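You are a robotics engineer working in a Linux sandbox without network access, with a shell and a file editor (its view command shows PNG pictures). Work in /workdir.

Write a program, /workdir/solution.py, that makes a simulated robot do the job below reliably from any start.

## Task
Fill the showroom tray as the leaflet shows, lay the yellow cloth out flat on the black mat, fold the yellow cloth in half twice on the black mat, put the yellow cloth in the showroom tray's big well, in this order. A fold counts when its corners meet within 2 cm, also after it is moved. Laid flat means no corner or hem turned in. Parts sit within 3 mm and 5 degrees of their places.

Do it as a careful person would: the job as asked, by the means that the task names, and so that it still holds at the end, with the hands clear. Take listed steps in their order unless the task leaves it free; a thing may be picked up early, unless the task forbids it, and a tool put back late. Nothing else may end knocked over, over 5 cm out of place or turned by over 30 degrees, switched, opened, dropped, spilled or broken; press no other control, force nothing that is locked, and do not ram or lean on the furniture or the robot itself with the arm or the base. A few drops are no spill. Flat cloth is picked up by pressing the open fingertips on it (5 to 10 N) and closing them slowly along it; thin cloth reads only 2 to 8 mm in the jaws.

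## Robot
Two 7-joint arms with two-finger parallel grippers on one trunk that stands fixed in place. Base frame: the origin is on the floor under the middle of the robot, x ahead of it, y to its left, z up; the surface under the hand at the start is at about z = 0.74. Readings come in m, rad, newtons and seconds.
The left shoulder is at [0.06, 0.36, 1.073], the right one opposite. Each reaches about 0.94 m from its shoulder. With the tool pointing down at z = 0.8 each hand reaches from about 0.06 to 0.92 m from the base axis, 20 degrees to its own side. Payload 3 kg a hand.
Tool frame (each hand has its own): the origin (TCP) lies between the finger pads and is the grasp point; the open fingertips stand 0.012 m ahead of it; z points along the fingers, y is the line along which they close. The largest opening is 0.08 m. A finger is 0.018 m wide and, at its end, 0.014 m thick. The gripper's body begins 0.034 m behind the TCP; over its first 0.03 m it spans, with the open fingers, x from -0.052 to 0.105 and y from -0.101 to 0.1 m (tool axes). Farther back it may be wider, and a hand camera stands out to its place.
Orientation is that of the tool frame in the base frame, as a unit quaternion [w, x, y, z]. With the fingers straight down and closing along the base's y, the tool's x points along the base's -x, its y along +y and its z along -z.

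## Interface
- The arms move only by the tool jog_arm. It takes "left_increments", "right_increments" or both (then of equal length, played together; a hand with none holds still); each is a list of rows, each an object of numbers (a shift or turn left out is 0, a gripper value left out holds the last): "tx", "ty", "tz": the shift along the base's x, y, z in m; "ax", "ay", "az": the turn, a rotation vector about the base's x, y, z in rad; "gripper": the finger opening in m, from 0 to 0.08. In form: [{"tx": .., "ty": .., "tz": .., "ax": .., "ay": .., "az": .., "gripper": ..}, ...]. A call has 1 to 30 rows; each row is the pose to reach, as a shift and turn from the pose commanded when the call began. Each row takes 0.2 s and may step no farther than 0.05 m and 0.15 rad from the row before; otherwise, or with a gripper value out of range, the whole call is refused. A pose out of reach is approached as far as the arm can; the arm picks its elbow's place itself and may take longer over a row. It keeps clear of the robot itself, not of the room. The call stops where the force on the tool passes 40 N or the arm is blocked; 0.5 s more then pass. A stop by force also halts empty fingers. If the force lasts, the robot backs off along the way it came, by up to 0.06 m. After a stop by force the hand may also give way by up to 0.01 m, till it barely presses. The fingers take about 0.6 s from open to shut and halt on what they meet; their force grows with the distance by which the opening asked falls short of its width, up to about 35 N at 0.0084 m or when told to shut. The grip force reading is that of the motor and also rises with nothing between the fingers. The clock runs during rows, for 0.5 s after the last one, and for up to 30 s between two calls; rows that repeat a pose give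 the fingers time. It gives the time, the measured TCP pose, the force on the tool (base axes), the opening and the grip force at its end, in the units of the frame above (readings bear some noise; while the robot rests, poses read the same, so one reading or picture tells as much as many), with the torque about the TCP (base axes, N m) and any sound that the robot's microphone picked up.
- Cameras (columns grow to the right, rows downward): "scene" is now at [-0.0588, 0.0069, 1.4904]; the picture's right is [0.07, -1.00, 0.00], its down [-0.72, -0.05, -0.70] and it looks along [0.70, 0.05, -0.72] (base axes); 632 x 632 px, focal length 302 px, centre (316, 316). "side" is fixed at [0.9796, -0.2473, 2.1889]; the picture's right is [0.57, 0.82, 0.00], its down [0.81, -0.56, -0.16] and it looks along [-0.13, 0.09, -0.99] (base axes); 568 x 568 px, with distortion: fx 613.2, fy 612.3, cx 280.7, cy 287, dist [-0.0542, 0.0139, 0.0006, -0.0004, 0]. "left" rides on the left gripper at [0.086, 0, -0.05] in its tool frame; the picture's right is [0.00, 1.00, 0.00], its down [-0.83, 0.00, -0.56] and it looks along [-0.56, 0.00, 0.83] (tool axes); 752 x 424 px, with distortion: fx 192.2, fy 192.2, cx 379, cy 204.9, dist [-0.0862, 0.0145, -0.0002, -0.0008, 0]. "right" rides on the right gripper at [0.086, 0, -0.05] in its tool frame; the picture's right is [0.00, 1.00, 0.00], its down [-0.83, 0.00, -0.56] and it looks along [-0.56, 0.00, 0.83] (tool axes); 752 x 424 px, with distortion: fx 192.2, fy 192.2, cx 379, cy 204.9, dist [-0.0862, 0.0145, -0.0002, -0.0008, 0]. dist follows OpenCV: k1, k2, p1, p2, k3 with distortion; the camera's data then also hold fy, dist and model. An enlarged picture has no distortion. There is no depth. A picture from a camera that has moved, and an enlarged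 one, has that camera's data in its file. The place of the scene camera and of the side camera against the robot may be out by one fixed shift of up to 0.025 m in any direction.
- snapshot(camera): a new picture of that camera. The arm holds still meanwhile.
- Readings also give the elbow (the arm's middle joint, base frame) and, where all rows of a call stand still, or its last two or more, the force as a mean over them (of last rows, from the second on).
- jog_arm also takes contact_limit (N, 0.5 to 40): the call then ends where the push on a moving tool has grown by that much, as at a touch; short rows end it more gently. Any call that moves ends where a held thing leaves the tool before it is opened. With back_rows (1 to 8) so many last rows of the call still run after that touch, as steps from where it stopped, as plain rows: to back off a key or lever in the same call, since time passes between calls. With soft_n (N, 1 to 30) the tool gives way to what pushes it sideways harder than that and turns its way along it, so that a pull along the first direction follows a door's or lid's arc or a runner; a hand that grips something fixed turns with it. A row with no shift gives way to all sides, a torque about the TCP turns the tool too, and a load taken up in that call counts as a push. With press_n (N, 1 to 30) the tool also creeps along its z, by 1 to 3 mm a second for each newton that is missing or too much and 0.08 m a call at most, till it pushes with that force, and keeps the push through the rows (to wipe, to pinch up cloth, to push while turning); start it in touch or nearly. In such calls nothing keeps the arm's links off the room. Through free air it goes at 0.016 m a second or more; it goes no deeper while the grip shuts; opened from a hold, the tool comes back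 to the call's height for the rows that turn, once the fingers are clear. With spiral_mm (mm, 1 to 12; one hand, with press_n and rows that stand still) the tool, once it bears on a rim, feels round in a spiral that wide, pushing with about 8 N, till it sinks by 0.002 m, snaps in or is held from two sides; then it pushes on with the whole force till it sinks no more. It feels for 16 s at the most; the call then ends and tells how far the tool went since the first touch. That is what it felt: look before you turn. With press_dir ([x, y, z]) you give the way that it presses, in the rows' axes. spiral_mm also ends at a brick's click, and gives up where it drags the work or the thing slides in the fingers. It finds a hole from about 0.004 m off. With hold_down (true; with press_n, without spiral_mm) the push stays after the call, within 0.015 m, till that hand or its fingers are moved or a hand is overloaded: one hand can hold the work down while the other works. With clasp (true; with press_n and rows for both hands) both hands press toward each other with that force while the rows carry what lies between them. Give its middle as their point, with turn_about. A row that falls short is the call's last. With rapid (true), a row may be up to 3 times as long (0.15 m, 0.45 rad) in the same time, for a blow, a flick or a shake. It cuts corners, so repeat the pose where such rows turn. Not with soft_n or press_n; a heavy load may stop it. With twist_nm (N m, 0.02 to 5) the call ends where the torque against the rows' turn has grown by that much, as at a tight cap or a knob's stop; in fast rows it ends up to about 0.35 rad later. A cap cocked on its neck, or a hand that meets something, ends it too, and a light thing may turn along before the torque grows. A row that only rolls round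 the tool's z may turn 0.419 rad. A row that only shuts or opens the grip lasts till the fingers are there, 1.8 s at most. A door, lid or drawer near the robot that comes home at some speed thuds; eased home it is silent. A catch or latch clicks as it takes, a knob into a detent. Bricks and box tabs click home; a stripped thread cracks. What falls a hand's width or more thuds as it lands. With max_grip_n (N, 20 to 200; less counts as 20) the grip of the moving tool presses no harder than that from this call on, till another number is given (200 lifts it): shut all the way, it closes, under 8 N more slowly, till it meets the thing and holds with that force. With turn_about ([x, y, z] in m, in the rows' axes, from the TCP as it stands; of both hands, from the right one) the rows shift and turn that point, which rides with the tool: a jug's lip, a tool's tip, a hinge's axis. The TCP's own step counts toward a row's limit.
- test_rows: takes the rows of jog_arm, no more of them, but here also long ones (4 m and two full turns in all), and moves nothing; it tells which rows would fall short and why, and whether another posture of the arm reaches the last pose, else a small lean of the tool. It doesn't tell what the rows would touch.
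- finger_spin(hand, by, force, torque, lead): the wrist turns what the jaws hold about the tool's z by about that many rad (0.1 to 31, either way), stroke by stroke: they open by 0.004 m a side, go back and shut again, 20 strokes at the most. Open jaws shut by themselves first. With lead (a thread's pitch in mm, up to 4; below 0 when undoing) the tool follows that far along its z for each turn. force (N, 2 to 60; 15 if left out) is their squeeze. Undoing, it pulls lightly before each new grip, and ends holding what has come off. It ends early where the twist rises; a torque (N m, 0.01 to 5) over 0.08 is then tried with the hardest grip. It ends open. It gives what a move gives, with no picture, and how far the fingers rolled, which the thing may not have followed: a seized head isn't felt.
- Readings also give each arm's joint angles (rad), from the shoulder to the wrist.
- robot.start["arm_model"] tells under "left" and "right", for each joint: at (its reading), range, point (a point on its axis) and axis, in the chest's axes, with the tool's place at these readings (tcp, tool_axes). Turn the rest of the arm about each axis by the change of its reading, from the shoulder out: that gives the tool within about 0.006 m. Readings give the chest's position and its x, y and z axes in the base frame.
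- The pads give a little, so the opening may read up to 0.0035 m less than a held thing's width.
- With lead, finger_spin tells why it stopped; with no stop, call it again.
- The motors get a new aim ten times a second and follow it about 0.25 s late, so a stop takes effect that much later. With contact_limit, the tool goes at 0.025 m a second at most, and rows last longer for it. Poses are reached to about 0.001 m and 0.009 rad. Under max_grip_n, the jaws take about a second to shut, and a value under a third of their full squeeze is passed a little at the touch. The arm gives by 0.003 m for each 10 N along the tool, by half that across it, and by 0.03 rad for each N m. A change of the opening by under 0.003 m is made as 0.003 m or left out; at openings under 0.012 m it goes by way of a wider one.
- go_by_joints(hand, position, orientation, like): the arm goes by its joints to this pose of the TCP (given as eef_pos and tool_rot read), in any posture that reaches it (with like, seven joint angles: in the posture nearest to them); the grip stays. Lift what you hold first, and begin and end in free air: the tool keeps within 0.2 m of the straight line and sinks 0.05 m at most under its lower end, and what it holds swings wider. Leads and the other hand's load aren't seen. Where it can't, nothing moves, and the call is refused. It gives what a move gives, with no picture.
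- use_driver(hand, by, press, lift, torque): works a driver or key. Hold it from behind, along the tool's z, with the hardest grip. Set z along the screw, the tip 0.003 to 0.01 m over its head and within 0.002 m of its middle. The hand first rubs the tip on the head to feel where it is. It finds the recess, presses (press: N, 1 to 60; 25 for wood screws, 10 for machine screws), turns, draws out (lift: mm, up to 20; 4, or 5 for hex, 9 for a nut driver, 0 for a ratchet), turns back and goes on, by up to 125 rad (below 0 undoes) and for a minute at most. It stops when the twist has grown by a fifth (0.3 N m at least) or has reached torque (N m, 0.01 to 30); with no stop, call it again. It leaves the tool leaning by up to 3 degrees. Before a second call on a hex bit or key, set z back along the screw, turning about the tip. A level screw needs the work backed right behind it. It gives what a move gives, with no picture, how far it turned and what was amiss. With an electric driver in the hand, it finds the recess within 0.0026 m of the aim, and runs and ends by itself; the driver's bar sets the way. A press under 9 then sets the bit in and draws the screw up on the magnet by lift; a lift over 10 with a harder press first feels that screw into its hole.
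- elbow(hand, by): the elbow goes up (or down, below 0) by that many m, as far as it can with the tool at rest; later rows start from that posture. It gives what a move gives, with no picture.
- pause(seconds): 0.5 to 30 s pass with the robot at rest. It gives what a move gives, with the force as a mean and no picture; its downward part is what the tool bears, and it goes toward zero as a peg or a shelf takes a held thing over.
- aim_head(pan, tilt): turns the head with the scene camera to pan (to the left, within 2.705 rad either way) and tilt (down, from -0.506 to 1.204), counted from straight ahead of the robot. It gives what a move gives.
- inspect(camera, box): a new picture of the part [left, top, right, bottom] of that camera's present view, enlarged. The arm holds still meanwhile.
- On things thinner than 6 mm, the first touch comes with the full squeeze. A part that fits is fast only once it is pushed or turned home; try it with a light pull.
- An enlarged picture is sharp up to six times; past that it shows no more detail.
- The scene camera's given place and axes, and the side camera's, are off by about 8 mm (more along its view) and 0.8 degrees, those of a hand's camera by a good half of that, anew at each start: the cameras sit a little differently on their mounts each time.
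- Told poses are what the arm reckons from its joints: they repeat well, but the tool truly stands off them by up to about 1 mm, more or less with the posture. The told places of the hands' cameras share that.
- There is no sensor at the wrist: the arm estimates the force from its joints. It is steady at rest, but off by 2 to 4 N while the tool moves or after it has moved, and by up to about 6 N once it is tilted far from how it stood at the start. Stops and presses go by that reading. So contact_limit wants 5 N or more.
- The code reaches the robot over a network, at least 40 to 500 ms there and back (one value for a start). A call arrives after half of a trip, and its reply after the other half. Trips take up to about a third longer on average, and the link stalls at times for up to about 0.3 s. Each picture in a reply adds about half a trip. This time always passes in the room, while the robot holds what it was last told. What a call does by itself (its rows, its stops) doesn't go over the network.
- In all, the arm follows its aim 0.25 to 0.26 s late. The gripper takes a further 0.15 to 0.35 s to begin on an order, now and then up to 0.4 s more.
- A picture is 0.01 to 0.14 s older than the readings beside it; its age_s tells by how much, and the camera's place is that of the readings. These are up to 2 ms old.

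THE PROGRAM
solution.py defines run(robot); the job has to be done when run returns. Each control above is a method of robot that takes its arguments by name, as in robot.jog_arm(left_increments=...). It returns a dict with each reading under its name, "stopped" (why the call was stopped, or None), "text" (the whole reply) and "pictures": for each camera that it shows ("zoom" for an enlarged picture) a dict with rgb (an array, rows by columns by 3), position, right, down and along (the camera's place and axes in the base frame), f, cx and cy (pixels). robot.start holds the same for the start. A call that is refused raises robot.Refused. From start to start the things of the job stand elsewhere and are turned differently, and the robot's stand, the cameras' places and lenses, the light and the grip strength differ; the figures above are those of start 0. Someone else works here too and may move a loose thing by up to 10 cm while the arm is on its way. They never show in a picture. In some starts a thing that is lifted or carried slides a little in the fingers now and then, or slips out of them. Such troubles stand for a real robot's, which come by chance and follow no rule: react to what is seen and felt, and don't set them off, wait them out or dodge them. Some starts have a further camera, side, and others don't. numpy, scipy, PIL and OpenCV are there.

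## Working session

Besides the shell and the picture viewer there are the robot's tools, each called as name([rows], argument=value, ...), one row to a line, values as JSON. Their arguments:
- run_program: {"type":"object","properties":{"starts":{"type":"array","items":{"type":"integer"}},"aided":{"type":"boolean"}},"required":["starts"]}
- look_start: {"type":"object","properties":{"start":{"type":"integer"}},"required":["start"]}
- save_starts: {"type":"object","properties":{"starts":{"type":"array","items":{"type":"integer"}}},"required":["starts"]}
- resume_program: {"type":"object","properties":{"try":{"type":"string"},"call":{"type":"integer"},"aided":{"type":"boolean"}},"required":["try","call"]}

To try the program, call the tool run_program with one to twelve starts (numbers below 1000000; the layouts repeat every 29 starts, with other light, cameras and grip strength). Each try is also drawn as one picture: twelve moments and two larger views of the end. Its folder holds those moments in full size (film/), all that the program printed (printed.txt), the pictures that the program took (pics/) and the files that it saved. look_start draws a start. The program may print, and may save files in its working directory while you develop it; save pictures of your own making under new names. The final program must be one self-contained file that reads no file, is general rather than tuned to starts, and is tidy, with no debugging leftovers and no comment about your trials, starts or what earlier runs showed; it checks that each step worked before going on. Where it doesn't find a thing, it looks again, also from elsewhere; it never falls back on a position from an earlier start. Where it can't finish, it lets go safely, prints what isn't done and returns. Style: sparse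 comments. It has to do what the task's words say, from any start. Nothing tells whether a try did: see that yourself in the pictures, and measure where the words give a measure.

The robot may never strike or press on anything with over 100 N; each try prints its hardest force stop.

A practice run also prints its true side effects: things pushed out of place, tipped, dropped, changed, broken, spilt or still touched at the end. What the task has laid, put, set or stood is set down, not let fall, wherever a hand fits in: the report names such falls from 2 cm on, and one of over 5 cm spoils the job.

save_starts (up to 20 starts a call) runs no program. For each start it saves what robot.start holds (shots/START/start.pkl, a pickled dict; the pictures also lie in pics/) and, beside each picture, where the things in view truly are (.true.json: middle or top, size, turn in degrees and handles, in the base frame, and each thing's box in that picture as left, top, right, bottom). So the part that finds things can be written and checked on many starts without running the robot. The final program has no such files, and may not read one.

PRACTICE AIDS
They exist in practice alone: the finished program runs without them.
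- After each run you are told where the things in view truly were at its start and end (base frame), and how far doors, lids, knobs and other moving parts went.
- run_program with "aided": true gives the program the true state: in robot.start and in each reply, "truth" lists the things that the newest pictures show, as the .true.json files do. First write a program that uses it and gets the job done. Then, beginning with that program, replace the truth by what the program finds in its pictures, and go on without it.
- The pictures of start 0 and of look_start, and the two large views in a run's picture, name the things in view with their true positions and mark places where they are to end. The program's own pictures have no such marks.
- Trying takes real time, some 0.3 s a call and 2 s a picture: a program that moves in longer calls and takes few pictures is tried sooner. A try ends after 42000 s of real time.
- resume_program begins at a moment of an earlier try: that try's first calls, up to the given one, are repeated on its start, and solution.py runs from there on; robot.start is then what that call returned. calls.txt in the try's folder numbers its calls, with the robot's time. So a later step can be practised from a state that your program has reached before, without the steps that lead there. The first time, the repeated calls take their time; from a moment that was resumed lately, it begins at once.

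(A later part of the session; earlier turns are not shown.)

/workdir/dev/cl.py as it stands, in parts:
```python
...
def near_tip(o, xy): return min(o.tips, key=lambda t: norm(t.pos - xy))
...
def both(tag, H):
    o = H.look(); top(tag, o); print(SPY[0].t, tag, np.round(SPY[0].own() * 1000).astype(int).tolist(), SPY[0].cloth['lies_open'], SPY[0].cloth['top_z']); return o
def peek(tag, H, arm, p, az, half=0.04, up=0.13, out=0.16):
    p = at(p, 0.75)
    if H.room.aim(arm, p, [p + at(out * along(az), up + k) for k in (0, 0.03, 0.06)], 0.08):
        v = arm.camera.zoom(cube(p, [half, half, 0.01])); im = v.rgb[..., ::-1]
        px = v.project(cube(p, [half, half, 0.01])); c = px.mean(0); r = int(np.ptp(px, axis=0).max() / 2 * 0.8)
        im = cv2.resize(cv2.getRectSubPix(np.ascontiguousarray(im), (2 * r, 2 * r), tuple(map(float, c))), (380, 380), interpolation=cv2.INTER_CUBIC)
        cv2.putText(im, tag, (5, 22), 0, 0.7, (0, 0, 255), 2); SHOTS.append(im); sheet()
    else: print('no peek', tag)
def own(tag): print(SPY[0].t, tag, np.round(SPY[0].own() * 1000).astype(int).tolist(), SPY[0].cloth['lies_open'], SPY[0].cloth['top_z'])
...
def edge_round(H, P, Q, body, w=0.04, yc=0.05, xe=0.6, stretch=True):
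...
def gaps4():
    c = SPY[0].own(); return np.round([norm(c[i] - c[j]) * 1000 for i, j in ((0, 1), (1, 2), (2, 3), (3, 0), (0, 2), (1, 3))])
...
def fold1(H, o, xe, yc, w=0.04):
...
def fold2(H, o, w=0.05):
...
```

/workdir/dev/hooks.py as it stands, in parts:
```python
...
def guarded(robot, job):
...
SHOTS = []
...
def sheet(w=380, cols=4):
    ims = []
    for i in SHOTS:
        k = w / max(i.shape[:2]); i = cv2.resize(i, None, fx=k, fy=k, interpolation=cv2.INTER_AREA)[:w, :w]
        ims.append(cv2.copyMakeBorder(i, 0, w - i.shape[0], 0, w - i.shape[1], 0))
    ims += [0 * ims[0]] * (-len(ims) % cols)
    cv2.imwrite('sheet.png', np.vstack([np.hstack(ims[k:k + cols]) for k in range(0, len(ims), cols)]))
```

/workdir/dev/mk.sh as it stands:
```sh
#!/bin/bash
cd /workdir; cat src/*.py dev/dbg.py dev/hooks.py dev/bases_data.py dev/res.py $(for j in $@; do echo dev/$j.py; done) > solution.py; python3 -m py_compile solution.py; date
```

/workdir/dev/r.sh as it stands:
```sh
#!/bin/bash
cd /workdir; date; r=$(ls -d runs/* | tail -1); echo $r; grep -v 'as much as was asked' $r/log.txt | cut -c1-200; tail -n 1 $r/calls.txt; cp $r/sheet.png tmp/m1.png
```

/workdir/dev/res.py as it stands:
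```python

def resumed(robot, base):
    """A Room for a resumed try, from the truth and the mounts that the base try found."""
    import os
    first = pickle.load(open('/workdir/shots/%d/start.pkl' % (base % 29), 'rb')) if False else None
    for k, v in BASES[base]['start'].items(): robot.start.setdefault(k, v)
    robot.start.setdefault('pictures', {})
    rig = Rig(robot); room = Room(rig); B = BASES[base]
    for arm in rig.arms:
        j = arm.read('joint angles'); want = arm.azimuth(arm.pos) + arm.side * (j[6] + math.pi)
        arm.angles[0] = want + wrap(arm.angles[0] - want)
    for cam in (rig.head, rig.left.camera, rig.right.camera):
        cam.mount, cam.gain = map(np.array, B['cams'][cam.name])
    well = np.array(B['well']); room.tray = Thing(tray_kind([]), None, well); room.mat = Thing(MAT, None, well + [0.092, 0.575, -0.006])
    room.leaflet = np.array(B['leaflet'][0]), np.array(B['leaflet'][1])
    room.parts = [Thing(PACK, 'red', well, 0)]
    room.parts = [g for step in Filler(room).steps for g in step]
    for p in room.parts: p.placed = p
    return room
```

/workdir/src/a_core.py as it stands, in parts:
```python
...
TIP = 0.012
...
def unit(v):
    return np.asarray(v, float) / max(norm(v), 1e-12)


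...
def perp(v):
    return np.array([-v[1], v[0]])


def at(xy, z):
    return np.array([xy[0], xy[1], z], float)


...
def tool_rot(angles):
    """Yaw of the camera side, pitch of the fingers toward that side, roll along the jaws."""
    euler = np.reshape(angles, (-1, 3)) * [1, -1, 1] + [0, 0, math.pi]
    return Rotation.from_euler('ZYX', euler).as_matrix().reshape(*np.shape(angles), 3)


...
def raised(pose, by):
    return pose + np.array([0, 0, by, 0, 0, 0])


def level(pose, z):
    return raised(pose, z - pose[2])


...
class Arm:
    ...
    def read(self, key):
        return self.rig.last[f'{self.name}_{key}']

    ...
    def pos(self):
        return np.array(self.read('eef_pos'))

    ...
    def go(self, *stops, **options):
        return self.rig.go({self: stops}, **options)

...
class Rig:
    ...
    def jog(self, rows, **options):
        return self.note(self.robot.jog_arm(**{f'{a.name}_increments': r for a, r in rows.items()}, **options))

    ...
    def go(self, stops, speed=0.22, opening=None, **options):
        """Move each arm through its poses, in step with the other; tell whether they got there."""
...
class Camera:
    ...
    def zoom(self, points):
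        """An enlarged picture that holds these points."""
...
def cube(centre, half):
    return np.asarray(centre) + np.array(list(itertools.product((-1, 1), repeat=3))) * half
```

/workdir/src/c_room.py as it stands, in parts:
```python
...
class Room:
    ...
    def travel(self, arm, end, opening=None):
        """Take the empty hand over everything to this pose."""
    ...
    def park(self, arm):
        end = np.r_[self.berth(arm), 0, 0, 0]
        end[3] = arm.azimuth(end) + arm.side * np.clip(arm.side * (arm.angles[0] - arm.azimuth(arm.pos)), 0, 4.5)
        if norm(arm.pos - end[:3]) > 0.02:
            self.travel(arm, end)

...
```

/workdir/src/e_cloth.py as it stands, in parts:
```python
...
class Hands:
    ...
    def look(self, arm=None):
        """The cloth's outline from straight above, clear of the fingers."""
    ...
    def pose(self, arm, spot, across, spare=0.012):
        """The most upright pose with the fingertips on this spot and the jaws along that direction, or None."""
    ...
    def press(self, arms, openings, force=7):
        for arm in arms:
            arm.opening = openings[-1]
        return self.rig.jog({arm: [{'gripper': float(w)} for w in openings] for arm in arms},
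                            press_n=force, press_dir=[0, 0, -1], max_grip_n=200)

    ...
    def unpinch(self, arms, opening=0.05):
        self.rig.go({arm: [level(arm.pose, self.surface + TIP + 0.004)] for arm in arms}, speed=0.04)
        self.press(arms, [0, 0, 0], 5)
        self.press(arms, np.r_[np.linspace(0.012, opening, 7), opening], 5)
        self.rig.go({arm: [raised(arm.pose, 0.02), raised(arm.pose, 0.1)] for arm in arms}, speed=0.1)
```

```bash
cd /workdir && cat dev/heaps.py && ls runs && ls runs/031_start75 && cat runs/031_start75/log.txt | cut -c1-250 && cat dev/c8.py dev/c9.py && cp runs/031_start75/sheet.png tmp/m1.png
```

```text
import pickle,cv2,numpy as np,json
ims=[]
for s in range(29):
    d=pickle.load(open(f'/workdir/shots/{s}/start.pkl','rb')); p=d['pictures']['left']
    T=json.load(open(f'/workdir/shots/{s}/pics/000_scene.true.json')); T=T if isinstance(T,list) else T['things']
    c=[t for t in T if 'cloth' in t['name']][0]; m=np.array(c['centre'])
    g=np.stack(np.meshgrid(m[0]+np.linspace(.16,-.16,200),m[1]+np.linspace(.16,-.16,200),indexing='ij'),-1)
    R=np.array([p['right'],p['down'],p['along']]).T
    def pr(P):
        q=(P-p['position'])@R; xy=q[...,:2]/q[...,2:]; r2=(xy**2).sum(-1,keepdims=True); k=p['dist']
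        return (xy*(1+k[0]*r2+k[1]*r2*r2)*p['f']+[p['cx'],p['cy']]).astype(np.float32)
    px=pr(np.dstack([g,np.full((200,200),.75)]))
    im=cv2.remap(p['rgb'],px[...,0],px[...,1],cv2.INTER_CUBIC)[...,::-1].copy()
    for q in c['own_corners']: cv2.circle(im,(int((m[1]+.16-q[1])/.0016),int((m[0]+.16-q[0])/.0016)),3,(255,0,0),1)
    cv2.putText(im,'%d %.2f'%(s,c['lies_open']),(2,14),0,.5,(0,0,255),1); ims.append(im)
ims+= [0*ims[0]]*3
cv2.imwrite('/workdir/tmp/m1.png',np.vstack([np.hstack(ims[k:k+8]) for k in range(0,32,8)]))
003_start0
004_start0
005_start0
006_start16
006_start24
007_start24
008_start24
009_start24
010_start24
011_start24
012_start24
013_start24
014_start0
015_start31
015_start32
015_start34
015_start37
015_start40
015_start45
015_start53
015_start57
016_start20
017_start36
017_start39
017_start44
017_start46
017_start49
017_start60
018_start65
018_start68
018_start73
018_start75
018_start89
019_start62
019_start70
019_start73
019_start80
019_start89
020_start62
020_start64
020_start80
021_start70
022_start70
023_start70
024_start70
025_start70
026_start70
027_start70
028_start70
029_start70
030_start75
031_start75
032_start75
calls.txt
film
film.png
log.txt
pics
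printed.txt
sheet.png
solution.py
views.pkl
slack [array(0.1892), array(0.0151)] 0.1308098606296568
pinch True 0.0018 0.002 [0.6746 0.2104 0.7675] [0.7185 0.0839 0.7655]
   [639.9] stopped in row 3 (right hand): the force on the tool changed by as much as was asked; the commanded pose now lies on the row's line, as far along as the tool got
taut 0.15713693634490014 [-2.4, -6.1, -2.8] [-0.8, 7.4, -1.8]
640 taut [[714, 149, 792], [722, -39, 799], [676, -75, 1030], [692, 152, 1042]] 0.11 w [0.0018, 0.002]
666.9 edge [[812, 157, 744], [787, -60, 741], [556, -86, 744], [559, 149, 743]] 0.73 0.785

def job(robot):
    room = resumed(robot, 70); rig = room.rig; L, R = rig.arms; H = Hands(room); H.where = np.array([0.7, 0.02])
    drag(H, L, (0.583, 0.143), np.array([0.018, -0.018]))
    room.park(L)
    drag(H, R, (0.815, -0.085), np.array([-0.03, 0.0]))
    drag(H, R, (0.80, -0.085), np.array([-0.025, 0.0]))
    o = both('unrolled', H); c = SPY[0].own()[:, :2]
    o = side(H, c[1], c[0], -1); c = SPY[0].own()[:, :2]
    peek('NL', H, L, c[1], 1.9); peek('FR', H, L, c[3], 2.2)
    o = side(H, c[2], near_tip(o, c[3]).pos, 1); c = SPY[0].own()[:, :2]
    peek('FL', H, L, c[2] - 0.015, 1.7)
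def run(robot): guarded(robot, job)

def job(robot):
    room = resumed(robot, 75); rig = room.rig; L, R = rig.arms; H = Hands(room)
    o = H.look()
    P, Q = near_tip(o, [0.656, 0.227]), near_tip(o, [0.72, 0.06])
    o = edge_round(H, P.pos + 0.026 * P.inward, Q.pos + 0.026 * Q.inward, None, xe=0.58)
def run(robot): guarded(robot, job)
```

View /workdir/runs/031_start75/sheet.png

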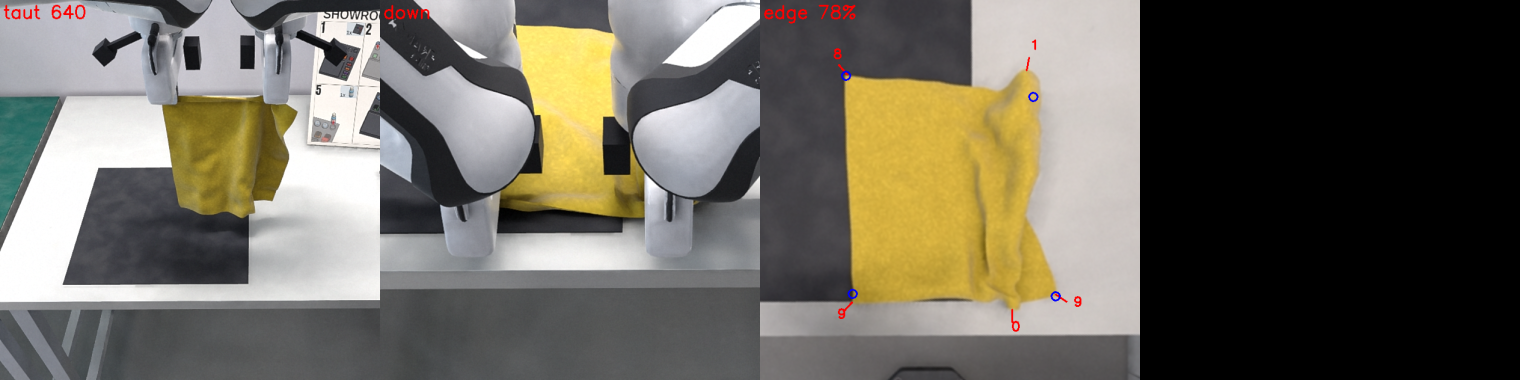

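```bash
cd /workdir && cat > dev/c11.py <<'EOF'

def job(robot):
    room = resumed(robot, 75); rig = room.rig; L, R = rig.arms; H = Hands(room); H.where = np.array([0.68, 0.05])
    o = H.look()
    P, Q = near_tip(o, [0.559, 0.149]), near_tip(o, [0.556, -0.086]); line = unit(P.pos - Q.pos); body = -perp(line)
    print(P, Q)
    o = edge_round(H, P.pos - 0.011 * line + 0.034 * body, Q.pos + 0.011 * line + 0.034 * body, None, xe=0.6, yc=0.08); print(gaps4())
def run(robot): guarded(robot, job)
EOF
dev/mk.sh cl c11
```

```text
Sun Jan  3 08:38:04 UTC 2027
```

resume_program(try="031_start75", call=301, aided=true)

```text
start 75: the program ran to its end; ended at 725 s after 26 calls; force stops 0; side effects: none; picture: runs/033_start75/film.png
truly, at the start (base frame, m): small cleaner bottle middle [0.906, -0.16, 0.78], turned 15.0 degrees; round watch charger middle [0.638, -0.015, 0.746], turned 114.0 degrees; green watch head middle [0.669, -0.243, 0.745], turned -82.0 degrees; green strap pack middle [0.615, -0.084, 0.772], turned -110.0 degrees; round watch charger middle [0.79, -0.057, 0.746], turned -72.0 degrees; purple watch head middle [0.83, -0.139, 0.745], turned -172.0 degrees; purple strap pack middle [0.732, -0.094, 0.772], turned -59.0 degrees; round watch charger middle [0.678, -0.112, 0.746], turned 176.0 degrees; orange watch head middle [0.752, -0.18, 0.745], turned 63.0 degrees; orange strap pack middle [0.901, -0.097, 0.772], turned 146.0 degrees; round watch charger middle [0.559, -0.076, 0.746], turned 95.0 degrees; red watch head middle [0.679, -0.18, 0.745], turned -171.0 degrees; red strap pack middle [0.826, -0.207, 0.772], turned -38.0 degrees; yellow cloth middle [0.728, 0.203, 0.759], its own corners [[0.746, 0.3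, 0.743], [0.713, 0.228, 0.743], [0.667, 0.086, 0.743], [0.656, 0.227, 0.747]], 27% lying open; black mat top [0.73, 0.19, 0.742], turned -90.0 degrees; showroom tray's big well top [0.638, -0.385, 0.748], turned -90.0 degrees
truly, at the end (base frame, m): small cleaner bottle middle [0.848, -0.526, 0.788], turned 0.0 degrees; round watch charger middle [0.848, -0.324, 0.754], turned 158.0 degrees; green watch head middle [0.77, -0.332, 0.753], turned -90.0 degrees; green strap pack middle [0.574, -0.52, 0.78], turned -91.0 degrees; round watch charger middle [0.848, -0.425, 0.754], turned -101.0 degrees; purple watch head middle [0.769, -0.395, 0.753], turned -90.0 degrees; purple strap pack middle [0.618, -0.521, 0.78], turned -90.0 degrees; round watch charger middle [0.848, -0.474, 0.754], turned -48.0 degrees; orange watch head middle [0.77, -0.457, 0.753], turned -90.0 degrees; orange strap pack middle [0.662, -0.521, 0.78], turned 90.0 degrees; round watch charger middle [0.848, -0.375, 0.754], turned 94.0 degrees; red watch head middle [0.77, -0.518, 0.753], turned -90.0 degrees; red strap pack middle [0.706, -0.521, 0.78], turned -90.0 degrees; yellow cloth middle [0.68, 0.086, 0.744], its own corners [[0.822, 0.219, 0.744], [0.8, -0.049, 0.741], [0.608, -0.048, 0.741], [0.601, 0.16, 0.75]], 84% lying open; black mat top [0.73, 0.19, 0.742], turned -90.0 degrees; showroom tray's big well top [0.638, -0.385, 0.748], turned -90.0 degrees
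None
```

```bash
cd /workdir && dev/r.sh
```

```text
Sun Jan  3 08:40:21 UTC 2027
runs/033_start75
Tip(pos=array([0.549 , 0.1487]), inward=array([ 0.7325, -0.6807]), angle=1.5308767473660503, merit=0.9017556465741677) Tip(pos=array([ 0.5593, -0.086 ]), inward=array([0.5184, 0.8551]), angle=1.510140
slack [array(0.2264), array(0.191)] 0.21290703869179425
pinch True 0.0013 0.0018 [0.5841 0.1397 0.7659] [ 0.593  -0.074   0.7638]
taut 0.24910025480191111 [-1.3, -3.4, -1.7] [-0.6, 2.6, 0.7]
697 taut [[718, 209, 798], [689, -44, 818], [692, -50, 1010], [700, 186, 1007]] 0.09 w [0.0013, 0.0018]
724.4 edge [[822, 219, 744], [800, -49, 741], [608, -48, 741], [601, 160, 750]] 0.84 0.757
[269. 192. 208. 229. 342. 289.]
327 724.9 s inspect
```

View /workdir/tmp/m1.png

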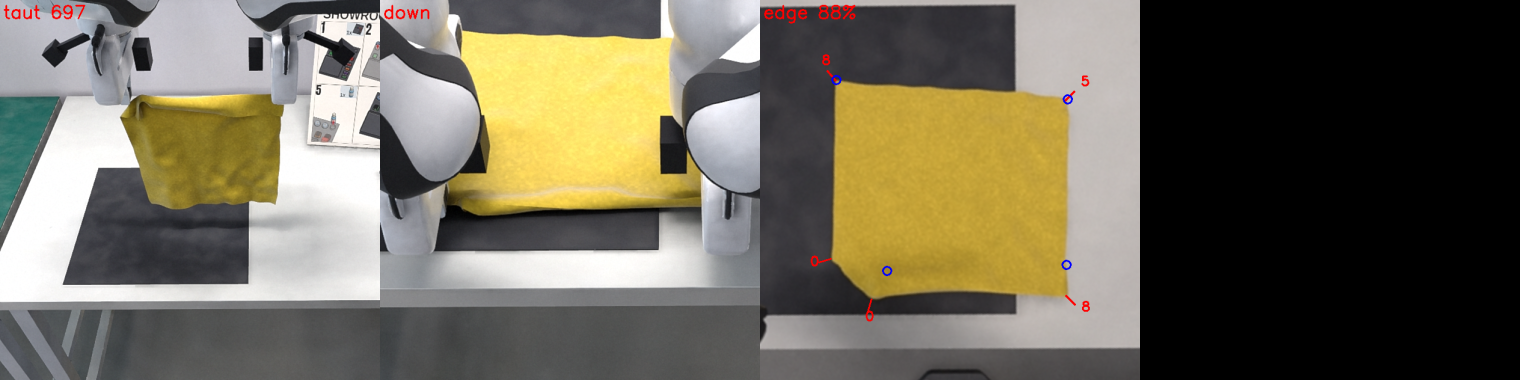

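```bash
cd /workdir && cat >> dev/cl.py <<'EOF'

def slide(H, arm, start, stops, across, w=0.06, force=5, speed=0.05, lift=True):
    """stops: list of (dx, dy, turn)"""
    p = H.pose(arm, np.array(start), across); H.room.travel(arm, level(p, 0.82), w); arm.go(raised(p, 0.005), speed=0.1); H.press([arm], [w] * 4, force)
    base = arm.pose
    for dx, dy, t in stops:
        q = base + np.r_[dx, dy, 0, t, 0, 0]; q[2] = arm.pos[2]
        print('slide', arm.go(q, speed=speed, press_n=force, press_dir=[0, 0, -1]), arm.pose)
    if lift: arm.go(raised(arm.pose, 0.06))
EOF
cat > dev/c12.py <<'EOF'

def job(robot):
    room = resumed(robot, 75); rig = room.rig; L, R = rig.arms; H = Hands(room); H.where = np.array([0.68, 0.08])
    slide(H, L, (0.66, 0.12), [(-0.12, 0, 0)], [0, 1], w=0.08)
    H.where = np.array([0.6, 0.08]); o = both('over', H); print(gaps4()); peek('edge', H, L, (0.52, 0.15), 1.9, 0.08)
    slide(H, L, (0.66, 0.1), [(0.17, 0, 0)], [0, 1], w=0.08)
    H.where = np.array([0.72, 0.08]); o = both('back', H); print(gaps4())
    slide(H, L, o.middle + [0, 0.05], [(0, 0.11, 0)], [1, 0], w=0.08)
    H.where = o.middle + [0, 0.11]; o = both('left', H); print(gaps4())
    slide(H, L, o.middle, [(0, 0, 0.5), (0, 0, 1.0), (0, 0, 1.57)], [0, 1], w=0.08)
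    o = both('turn', H); print(gaps4())
def run(robot): guarded(robot, job)
EOF
dev/mk.sh cl c12
```

```text
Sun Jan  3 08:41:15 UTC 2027
```

resume_program(try="033_start75", call=327, aided=true)

```text
start 75: the program ran to its end; ended at 842 s after 46 calls; force stops 0; side effects: none; picture: runs/034_start75/film.png
truly, at the start (base frame, m): small cleaner bottle middle [0.906, -0.16, 0.78], turned 15.0 degrees; round watch charger middle [0.638, -0.015, 0.746], turned 114.0 degrees; green watch head middle [0.669, -0.243, 0.745], turned -82.0 degrees; green strap pack middle [0.615, -0.084, 0.772], turned -110.0 degrees; round watch charger middle [0.79, -0.057, 0.746], turned -72.0 degrees; purple watch head middle [0.83, -0.139, 0.745], turned -172.0 degrees; purple strap pack middle [0.732, -0.094, 0.772], turned -59.0 degrees; round watch charger middle [0.678, -0.112, 0.746], turned 176.0 degrees; orange watch head middle [0.752, -0.18, 0.745], turned 63.0 degrees; orange strap pack middle [0.901, -0.097, 0.772], turned 146.0 degrees; round watch charger middle [0.559, -0.076, 0.746], turned 95.0 degrees; red watch head middle [0.679, -0.18, 0.745], turned -171.0 degrees; red strap pack middle [0.826, -0.207, 0.772], turned -38.0 degrees; yellow cloth middle [0.728, 0.203, 0.759], its own corners [[0.746, 0.3, 0.743], [0.713, 0.228, 0.743], [0.667, 0.086, 0.743], [0.656, 0.227, 0.747]], 27% lying open; black mat top [0.73, 0.19, 0.742], turned -90.0 degrees; showroom tray's big well top [0.638, -0.385, 0.748], turned -90.0 degrees
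truly, at the end (base frame, m): small cleaner bottle middle [0.848, -0.526, 0.788], turned 0.0 degrees; round watch charger middle [0.848, -0.324, 0.754], turned 158.0 degrees; green watch head middle [0.77, -0.332, 0.753], turned -90.0 degrees; green strap pack middle [0.574, -0.52, 0.78], turned -91.0 degrees; round watch charger middle [0.848, -0.425, 0.754], turned -101.0 degrees; purple watch head middle [0.769, -0.395, 0.753], turned -90.0 degrees; purple strap pack middle [0.618, -0.521, 0.78], turned -90.0 degrees; round watch charger middle [0.848, -0.474, 0.754], turned -48.0 degrees; orange watch head middle [0.77, -0.457, 0.753], turned -90.0 degrees; orange strap pack middle [0.662, -0.521, 0.78], turned 90.0 degrees; round watch charger middle [0.848, -0.375, 0.754], turned 94.0 degrees; red watch head middle [0.77, -0.518, 0.753], turned -90.0 degrees; red strap pack middle [0.706, -0.521, 0.78], turned -90.0 degrees; yellow cloth middle [0.711, 0.192, 0.749], its own corners [[0.672, 0.349, 0.743], [0.866, 0.219, 0.743], [0.727, 0.041, 0.743], [0.561, 0.173, 0.744]], 66% lying open; black mat top [0.73, 0.19, 0.742], turned -90.0 degrees; showroom tray's big well top [0.638, -0.385, 0.748], turned -90.0 degrees
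None
```

```bash
cd /workdir && dev/r.sh
```

```text
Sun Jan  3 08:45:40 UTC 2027
runs/034_start75
slide True [ 0.5416  0.1198  0.7552  3.1416 -0.012  -0.    ]
754.2 over [[702, 220, 744], [693, -37, 741], [532, -47, 743], [526, 173, 750]] 0.72 0.758
[257. 161. 220. 182. 317. 268.]
   [773.1] left hand out of reach, approached as far as the arm can: row 16 (row 16: the arm is stretched; short by 0.004 m and 0.0 rad)
slide False [ 0.8158  0.0998  0.7552  3.1436 -0.004   0.    ]
785.5 back [[852, 222, 744], [841, -41, 741], [582, -51, 741], [578, 219, 753]] 0.96 0.753
[263. 259. 270. 274. 384. 370.]
slide True [ 0.7146  0.2418  0.7552  1.568  -0.0057 -0.    ]
807.5 left [[854, 328, 744], [840, 59, 743], [576, 54, 743], [578, 311, 743]] 0.96 0.761
[269. 264. 257. 277. 390. 364.]
slide True [ 0.7141  0.1903  0.7551  3.6345 -0.0019  0.0005]
slide True [ 0.7144  0.191   0.7553  4.1404 -0.0045  0.0002]
slide True [ 0.7136  0.1906  0.7554  4.7011 -0.0028 -0.    ]
840.6 turn [[672, 349, 743], [866, 219, 743], [727, 41, 743], [561, 173, 744]] 0.66 0.774
[234. 226. 212. 208. 313. 308.]
373 841.1 s inspect
```

View /workdir/tmp/m1.png

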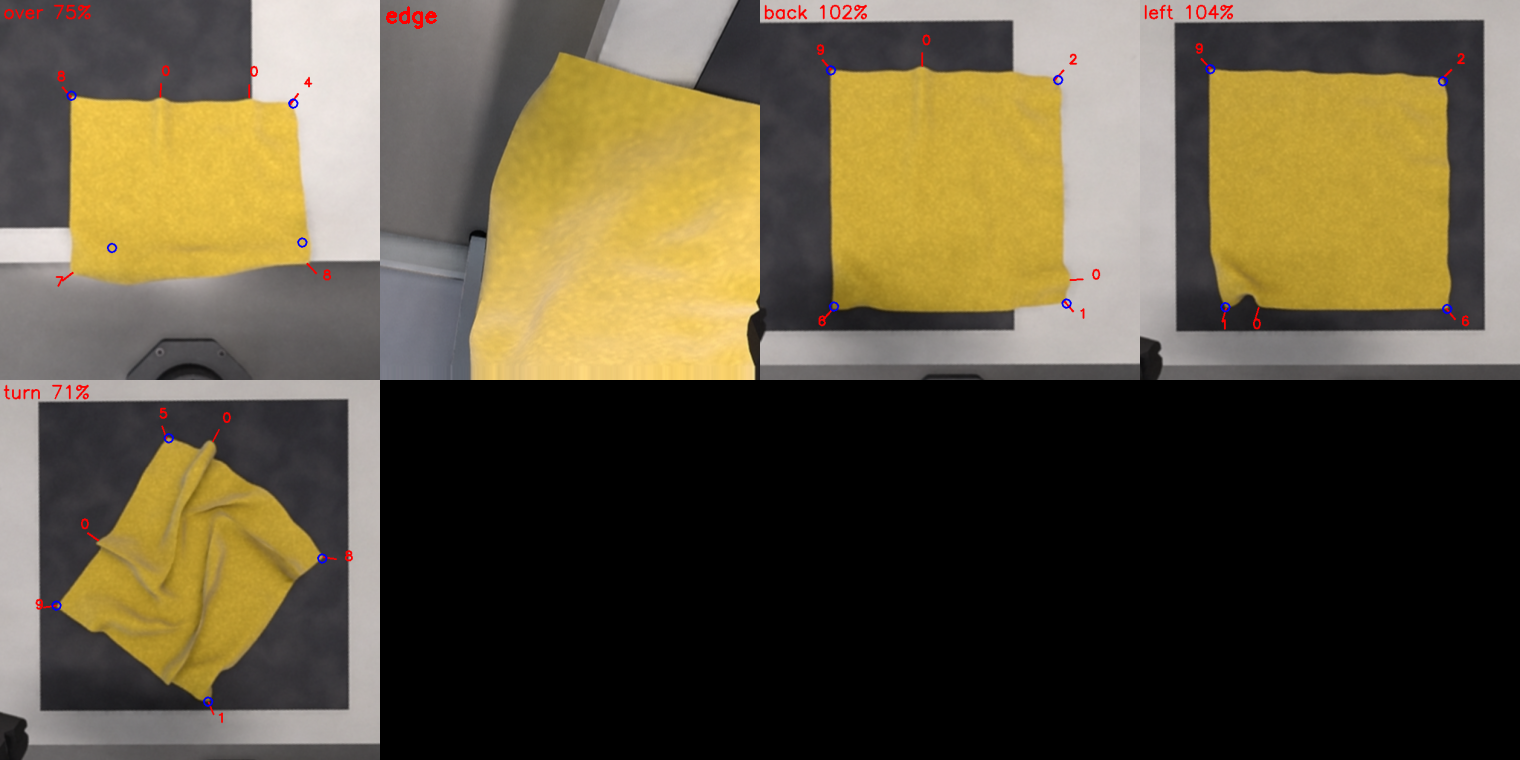

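```bash
cd /workdir && grep -n "inspect" runs/034_start75/calls.txt | tail -6; cat > dev/c13.py <<'EOF'

def job(robot):
    room = resumed(robot, 75); rig = room.rig; L, R = rig.arms; H = Hands(room); H.where = np.array([0.71, 0.19])
    o = H.look(); room.park(L)
    o = fold1(H, o, 0.6, 0.17); peek('fold', H, L, (0.67, 0.3), 1.7, 0.08)
    o = fold2(H, o); peek('fold', H, L, H.where, 1.7, 0.08); peek('fold', H, L, H.where, 3.0, 0.08)
def run(robot): guarded(robot, job)
EOF
dev/mk.sh cl c13
```

```text
327:327 724.9 s inspect
339:339 755.7 s inspect
341:341 762.0 s inspect
351:351 786.1 s inspect
360:360 808.0 s inspect
373:373 841.1 s inspect
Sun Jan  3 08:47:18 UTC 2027
```

resume_program(try="034_start75", call=360, aided=true)

```text
start 75: the program ran to its end; ended at 915 s after 45 calls; force stops 0; side effects: none; picture: runs/035_start75/film.png
truly, at the start (base frame, m): small cleaner bottle middle [0.906, -0.16, 0.78], turned 15.0 degrees; round watch charger middle [0.638, -0.015, 0.746], turned 114.0 degrees; green watch head middle [0.669, -0.243, 0.745], turned -82.0 degrees; green strap pack middle [0.615, -0.084, 0.772], turned -110.0 degrees; round watch charger middle [0.79, -0.057, 0.746], turned -72.0 degrees; purple watch head middle [0.83, -0.139, 0.745], turned -172.0 degrees; purple strap pack middle [0.732, -0.094, 0.772], turned -59.0 degrees; round watch charger middle [0.678, -0.112, 0.746], turned 176.0 degrees; orange watch head middle [0.752, -0.18, 0.745], turned 63.0 degrees; orange strap pack middle [0.901, -0.097, 0.772], turned 146.0 degrees; round watch charger middle [0.559, -0.076, 0.746], turned 95.0 degrees; red watch head middle [0.679, -0.18, 0.745], turned -171.0 degrees; red strap pack middle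 [0.826, -0.207, 0.772], turned -38.0 degrees; yellow cloth middle [0.728, 0.203, 0.759], its own corners [[0.746, 0.3, 0.743], [0.713, 0.228, 0.743], [0.667, 0.086, 0.743], [0.656, 0.227, 0.747]], 27% lying open; black mat top [0.73, 0.19, 0.742], turned -90.0 degrees; showroom tray's big well top [0.638, -0.385, 0.748], turned -90.0 degrees
truly, at the end (base frame, m): small cleaner bottle middle [0.848, -0.526, 0.788], turned 0.0 degrees; round watch charger middle [0.848, -0.324, 0.754], turned 158.0 degrees; green watch head middle [0.77, -0.332, 0.753], turned -90.0 degrees; green strap pack middle [0.574, -0.52, 0.78], turned -91.0 degrees; round watch charger middle [0.848, -0.425, 0.754], turned -101.0 degrees; purple watch head middle [0.769, -0.395, 0.753], turned -90.0 degrees; purple strap pack middle [0.618, -0.521, 0.78], turned -90.0 degrees; round watch charger middle [0.848, -0.474, 0.754], turned -48.0 degrees; orange watch head middle [0.77, -0.457, 0.753], turned -90.0 degrees; orange strap pack middle [0.662, -0.521, 0.78], turned 90.0 degrees; round watch charger middle [0.848, -0.375, 0.754], turned 94.0 degrees; red watch head middle [0.77, -0.518, 0.753], turned -90.0 degrees; red strap pack middle [0.706, -0.521, 0.78], turned -90.0 degrees; yellow cloth middle [0.652, 0.131, 0.753], its own corners [[0.732, 0.174, 0.751], [0.719, 0.164, 0.751], [0.635, 0.107, 0.743], [0.596, 0.244, 0.748]], 31% lying open; black mat top [0.73, 0.19, 0.742], turned -90.0 degrees; showroom tray's big well top [0.638, -0.385, 0.748], turned -90.0 degrees
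None
```

```bash
cd /workdir && dev/r.sh
```

```text
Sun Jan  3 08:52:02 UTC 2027
runs/035_start75
rect [0.7145 0.1895] [0.281 0.   ] [0.    0.283]
pinch True 0.002 0.0018
832 mid [[728, 331, 762], [718, 63, 767], [718, 53, 763], [717, 323, 765]] 0.08 w [0.002, 0.0018]
[268.  11. 270.  14. 278. 260.]
854.6 fold1 [[729, 312, 747], [727, 41, 743], [726, 33, 743], [727, 308, 743]] 0.5 0.748
[271.   8. 275.   6. 279. 267.]
rect [0.6611 0.1721] [0.1452 0.0006] [-0.0013  0.2847]
pinch True 0.0016
882 mid [[729, 176, 763], [715, 168, 764], [654, 59, 743], [626, 281, 746]] 0.24 w [0.0016, 0.0248]
[ 16. 127. 224. 148. 140. 145.]
903.9 fold2 [[732, 174, 751], [719, 164, 751], [635, 107, 743], [596, 244, 748]] 0.31 0.788
[ 16. 102. 143. 153. 118. 147.]
405 914.3 s inspect
```

View /workdir/tmp/m1.png

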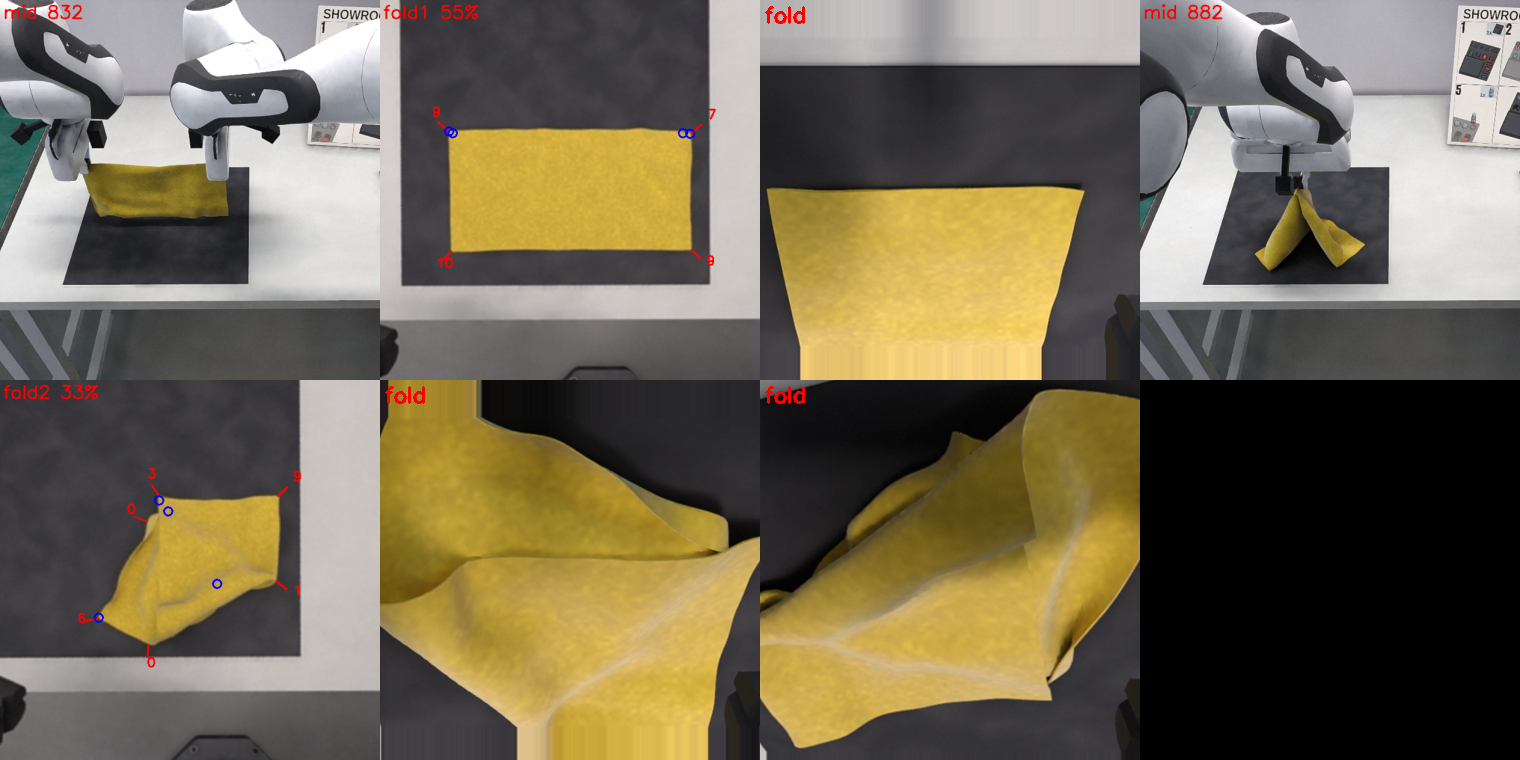

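```bash
cd /workdir && grep -n "inspect" runs/035_start75/calls.txt | tail -6; cat >> dev/cl.py <<'EOF'

def probe(H, arm, tag, spot, across, w, force, step=0.005):
    p = raised(H.pose(arm, np.array(spot), across), 0.002); H.room.travel(arm, level(p, 0.82), w); arm.go(raised(p, 0.004), speed=0.08)
    H.press([arm], [w] * 4, force); z0 = arm.pos[2]
    r = H.press([arm], np.r_[np.arange(w, 0, -step)[1:], 0, 0, 0], force)
    if r['stopped']: H.press([arm], [0] * 4, force)
    w0 = arm.width; z1 = arm.pos[2]; arm.go(raised(arm.pose, 0.035), speed=0.06)
    v = H.rig.head.zoom(cube(at(spot, 0.76), [0.04, 0.06, 0.02])); v = arm.camera.zoom(cube(arm.pos - [0, 0, 0.025], 0.035)); im = v.rgb[..., ::-1].copy()
    cv2.putText(im, tag, (5, 30), 0, 1.0, (0, 0, 255), 2); SHOTS.append(im); sheet()
    print(tag, 'z', z0, z1, 'w', w0, arm.width); own(tag)
    H.unpinch([arm], w + 0.005)
EOF
cat > dev/c14.py <<'EOF'

def job(robot):
    room = resumed(robot, 75); rig = room.rig; L, R = rig.arms; H = Hands(room); H.where = np.array([0.66, 0.17])
    probe(H, L, 'FL edge 10', (0.716, 0.297), [0, 1], 0.05, 10)
    probe(H, L, 'FR omega 15', (0.716, 0.068), [0, 1], 0.04, 15)
    probe(H, L, 'mid open 10 wide', (0.72, 0.17), [0, 1], 0.07, 10, 0.003)
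    probe(H, L, 'mid fold 7', (0.6, 0.17), [0, 1], 0.04, 7)
    o = both('end', H)
def run(robot): guarded(robot, job)
EOF
dev/mk.sh cl c14
```

```text
382:382 855.0 s inspect
384:384 860.8 s inspect
392:392 882.6 s inspect
401:401 904.4 s inspect
403:403 910.4 s inspect
405:405 914.3 s inspect
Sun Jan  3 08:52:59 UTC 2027
```

resume_program(try="035_start75", call=382, aided=true)

```text
start 75: the program ran to its end; ended at 979 s after 51 calls; force stops 0; side effects: none; picture: runs/036_start75/film.png
truly, at the start (base frame, m): small cleaner bottle middle [0.906, -0.16, 0.78], turned 15.0 degrees; round watch charger middle [0.638, -0.015, 0.746], turned 114.0 degrees; green watch head middle [0.669, -0.243, 0.745], turned -82.0 degrees; green strap pack middle [0.615, -0.084, 0.772], turned -110.0 degrees; round watch charger middle [0.79, -0.057, 0.746], turned -72.0 degrees; purple watch head middle [0.83, -0.139, 0.745], turned -172.0 degrees; purple strap pack middle [0.732, -0.094, 0.772], turned -59.0 degrees; round watch charger middle [0.678, -0.112, 0.746], turned 176.0 degrees; orange watch head middle [0.752, -0.18, 0.745], turned 63.0 degrees; orange strap pack middle [0.901, -0.097, 0.772], turned 146.0 degrees; round watch charger middle [0.559, -0.076, 0.746], turned 95.0 degrees; red watch head middle [0.679, -0.18, 0.745], turned -171.0 degrees; red strap pack middle [0.826, -0.207, 0.772], turned -38.0 degrees; yellow cloth middle [0.728, 0.203, 0.759], its own corners [[0.746, 0.3, 0.743], [0.713, 0.228, 0.743], [0.667, 0.086, 0.743], [0.656, 0.227, 0.747]], 27% lying open; black mat top [0.73, 0.19, 0.742], turned -90.0 degrees; showroom tray's big well top [0.638, -0.385, 0.748], turned -90.0 degrees
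truly, at the end (base frame, m): small cleaner bottle middle [0.848, -0.526, 0.788], turned 0.0 degrees; round watch charger middle [0.848, -0.324, 0.754], turned 158.0 degrees; green watch head middle [0.77, -0.332, 0.753], turned -90.0 degrees; green strap pack middle [0.574, -0.52, 0.78], turned -91.0 degrees; round watch charger middle [0.848, -0.425, 0.754], turned -101.0 degrees; purple watch head middle [0.769, -0.395, 0.753], turned -90.0 degrees; purple strap pack middle [0.618, -0.521, 0.78], turned -90.0 degrees; round watch charger middle [0.848, -0.474, 0.754], turned -48.0 degrees; orange watch head middle [0.77, -0.457, 0.753], turned -90.0 degrees; orange strap pack middle [0.662, -0.521, 0.78], turned 90.0 degrees; round watch charger middle [0.848, -0.375, 0.754], turned 94.0 degrees; red watch head middle [0.77, -0.518, 0.753], turned -90.0 degrees; red strap pack middle [0.706, -0.521, 0.78], turned -90.0 degrees; yellow cloth middle [0.675, 0.174, 0.745], its own corners [[0.747, 0.297, 0.743], [0.765, 0.064, 0.743], [0.724, 0.035, 0.743], [0.717, 0.308, 0.743]], 51% lying open; black mat top [0.73, 0.19, 0.742], turned -90.0 degrees; showroom tray's big well top [0.638, -0.385, 0.748], turned -90.0 degrees
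None
```

```bash
cd /workdir && dev/r.sh
```

```text
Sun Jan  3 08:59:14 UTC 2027
runs/036_start75
FL edge 10 z 0.7556 0.7557 w 0.002 0.002
873.7 FL edge 10 [[728, 297, 771], [765, 77, 743], [725, 34, 743], [728, 306, 743]] 0.49 0.801
FR omega 15 z 0.7555 0.7557 w 0.0016 0.0016
896.7 FR omega 15 [[739, 308, 744], [759, 58, 763], [727, 34, 743], [731, 305, 743]] 0.51 0.782
mid open 10 wide z 0.7558 0.7558 w 0.005 0.0022
931.3 mid open 10 wide [[770, 269, 743], [778, 103, 743], [727, 34, 743], [733, 302, 743]] 0.5 0.784
mid fold 7 z 0.7552 0.7554 w 0.0014 0.0013
953.9 mid fold 7 [[739, 292, 743], [765, 64, 743], [724, 35, 743], [709, 302, 743]] 0.5 0.788
978.3 end [[747, 297, 743], [765, 64, 743], [724, 35, 743], [717, 308, 743]] 0.51 0.761
433 978.8 s inspect
```

View /workdir/tmp/m1.png

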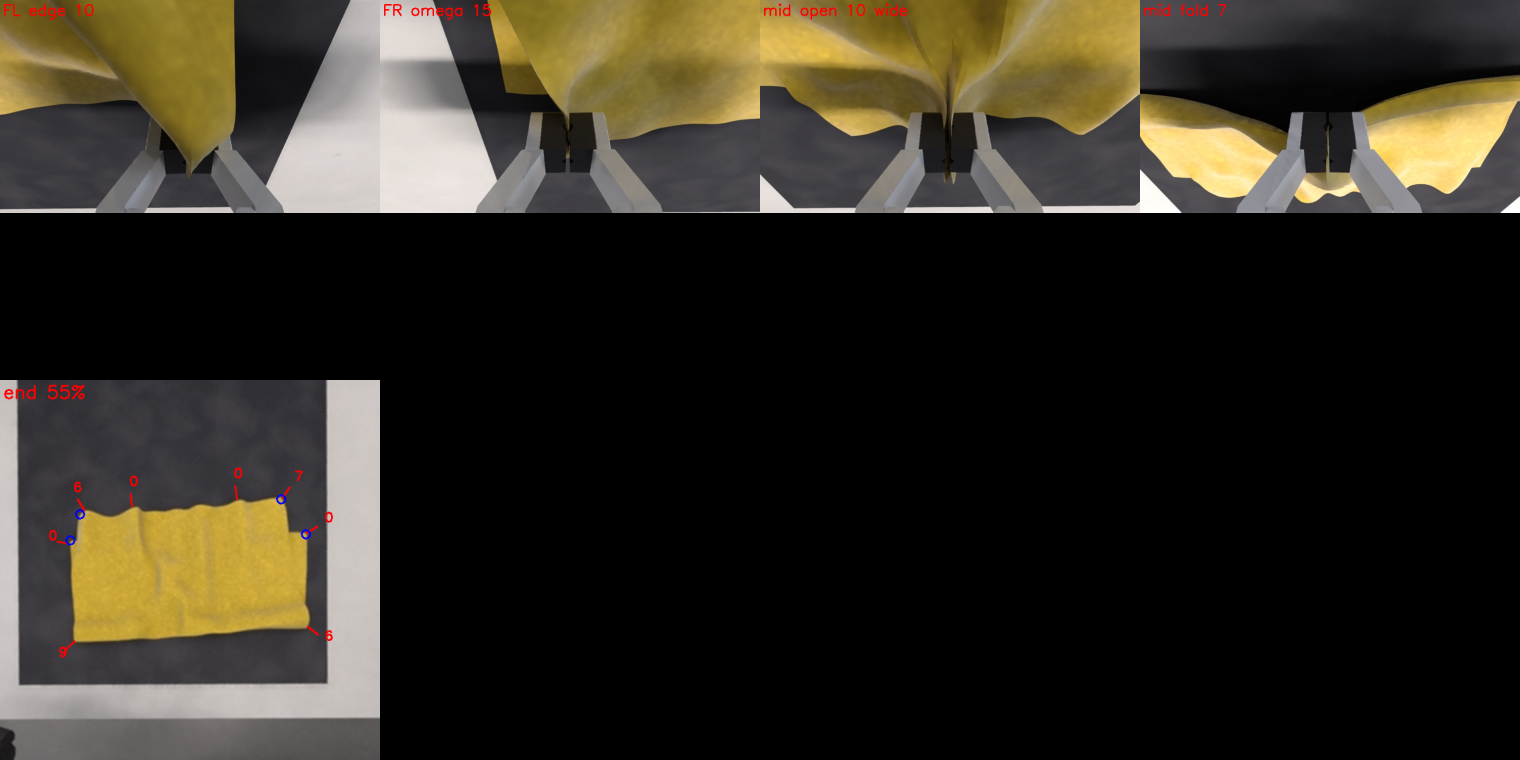

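```bash
cd /workdir && cat >> dev/cl.py <<'EOF'

def doze(H, arm, edge, out, depth, w, roll, force=7, follow=1.0, step=0.004, pitch=None):
    """inner finger's face is depth inside the edge; the outer finger is lower by roll"""
    out = unit(out); spot = np.array(edge) + out * (w / 2 - depth)
    p = H.pose(arm, spot, out); y = tool_rot(p[3:])[:, 1]; s = np.sign(y[:2] @ out); p[5] = roll
    if tool_rot(p[3:])[2, 1] * s > 0: p[5] = -roll
    p[:2] -= (tool_rot(p[3:])[:2, 2] @ out) * TIP * out
    p = raised(p, 0.002 + abs(roll) * (w / 2 + 0.014)); H.room.travel(arm, level(p, 0.82), w); arm.go(raised(p, 0.002), speed=0.08)
    H.press([arm], [w] * 4, force); z0 = arm.pos[2]; tq = arm.read('ft_torque'); arm.opening = 0.0
    gs = np.r_[np.arange(w, 0, -step)[1:], 0, 0, 0]; lag = np.r_[w, gs[:-1]]
    rows = [{'gripper': float(g), 'tx': float(-out[0] * (w - l) / 2 * follow), 'ty': float(-out[1] * (w - l) / 2 * follow), 'tz': float(-abs(roll) * (w - l) / 2)} for g, l in zip(gs, lag)]
    r = H.rig.jog({arm: rows}, press_n=force, press_dir=[0, 0, -1], max_grip_n=200)
    if r['stopped']: H.press([arm], [0] * 4, force)
    print('doze z', z0, arm.pos[2], 'w', arm.width, tq)
def show(H, arm, tag, up=0.035):
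    arm.go(raised(arm.pose, up), speed=0.06)
    v = arm.camera.zoom(cube(arm.pos - [0, 0, 0.025], 0.035)); im = v.rgb[..., ::-1].copy()
    cv2.putText(im, tag, (5, 30), 0, 1.0, (0, 0, 255), 2); SHOTS.append(im); sheet()
    print(tag, 'w', arm.width); own(tag)
EOF
cat > dev/c15.py <<'EOF'

def job(robot):
    room = resumed(robot, 75); rig = room.rig; L, R = rig.arms; H = Hands(room); H.where = np.array([0.66, 0.17])
    doze(H, L, (0.71, 0.312), [0, 1], 0.035, 0.055, 0.05); show(H, L, 'left .05', 0.025); H.unpinch([L], 0.05)
    doze(H, L, (0.71, 0.033), [0, -1], 0.03, 0.05, 0.2); show(H, L, 'right .2', 0.025); H.unpinch([L], 0.05)
    doze(H, L, (0.59, 0.17), [-1, 0], 0.03, 0.05, 0.06); show(H, L, 'fold .06', 0.025); H.unpinch([L], 0.05)
    doze(H, L, (0.729, 0.17), [1, 0], 0.03, 0.05, 0.1); show(H, L, 'open .1', 0.025)
def run(robot): guarded(robot, job)
EOF
dev/mk.sh cl c15
```

```text
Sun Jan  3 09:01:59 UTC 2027
```

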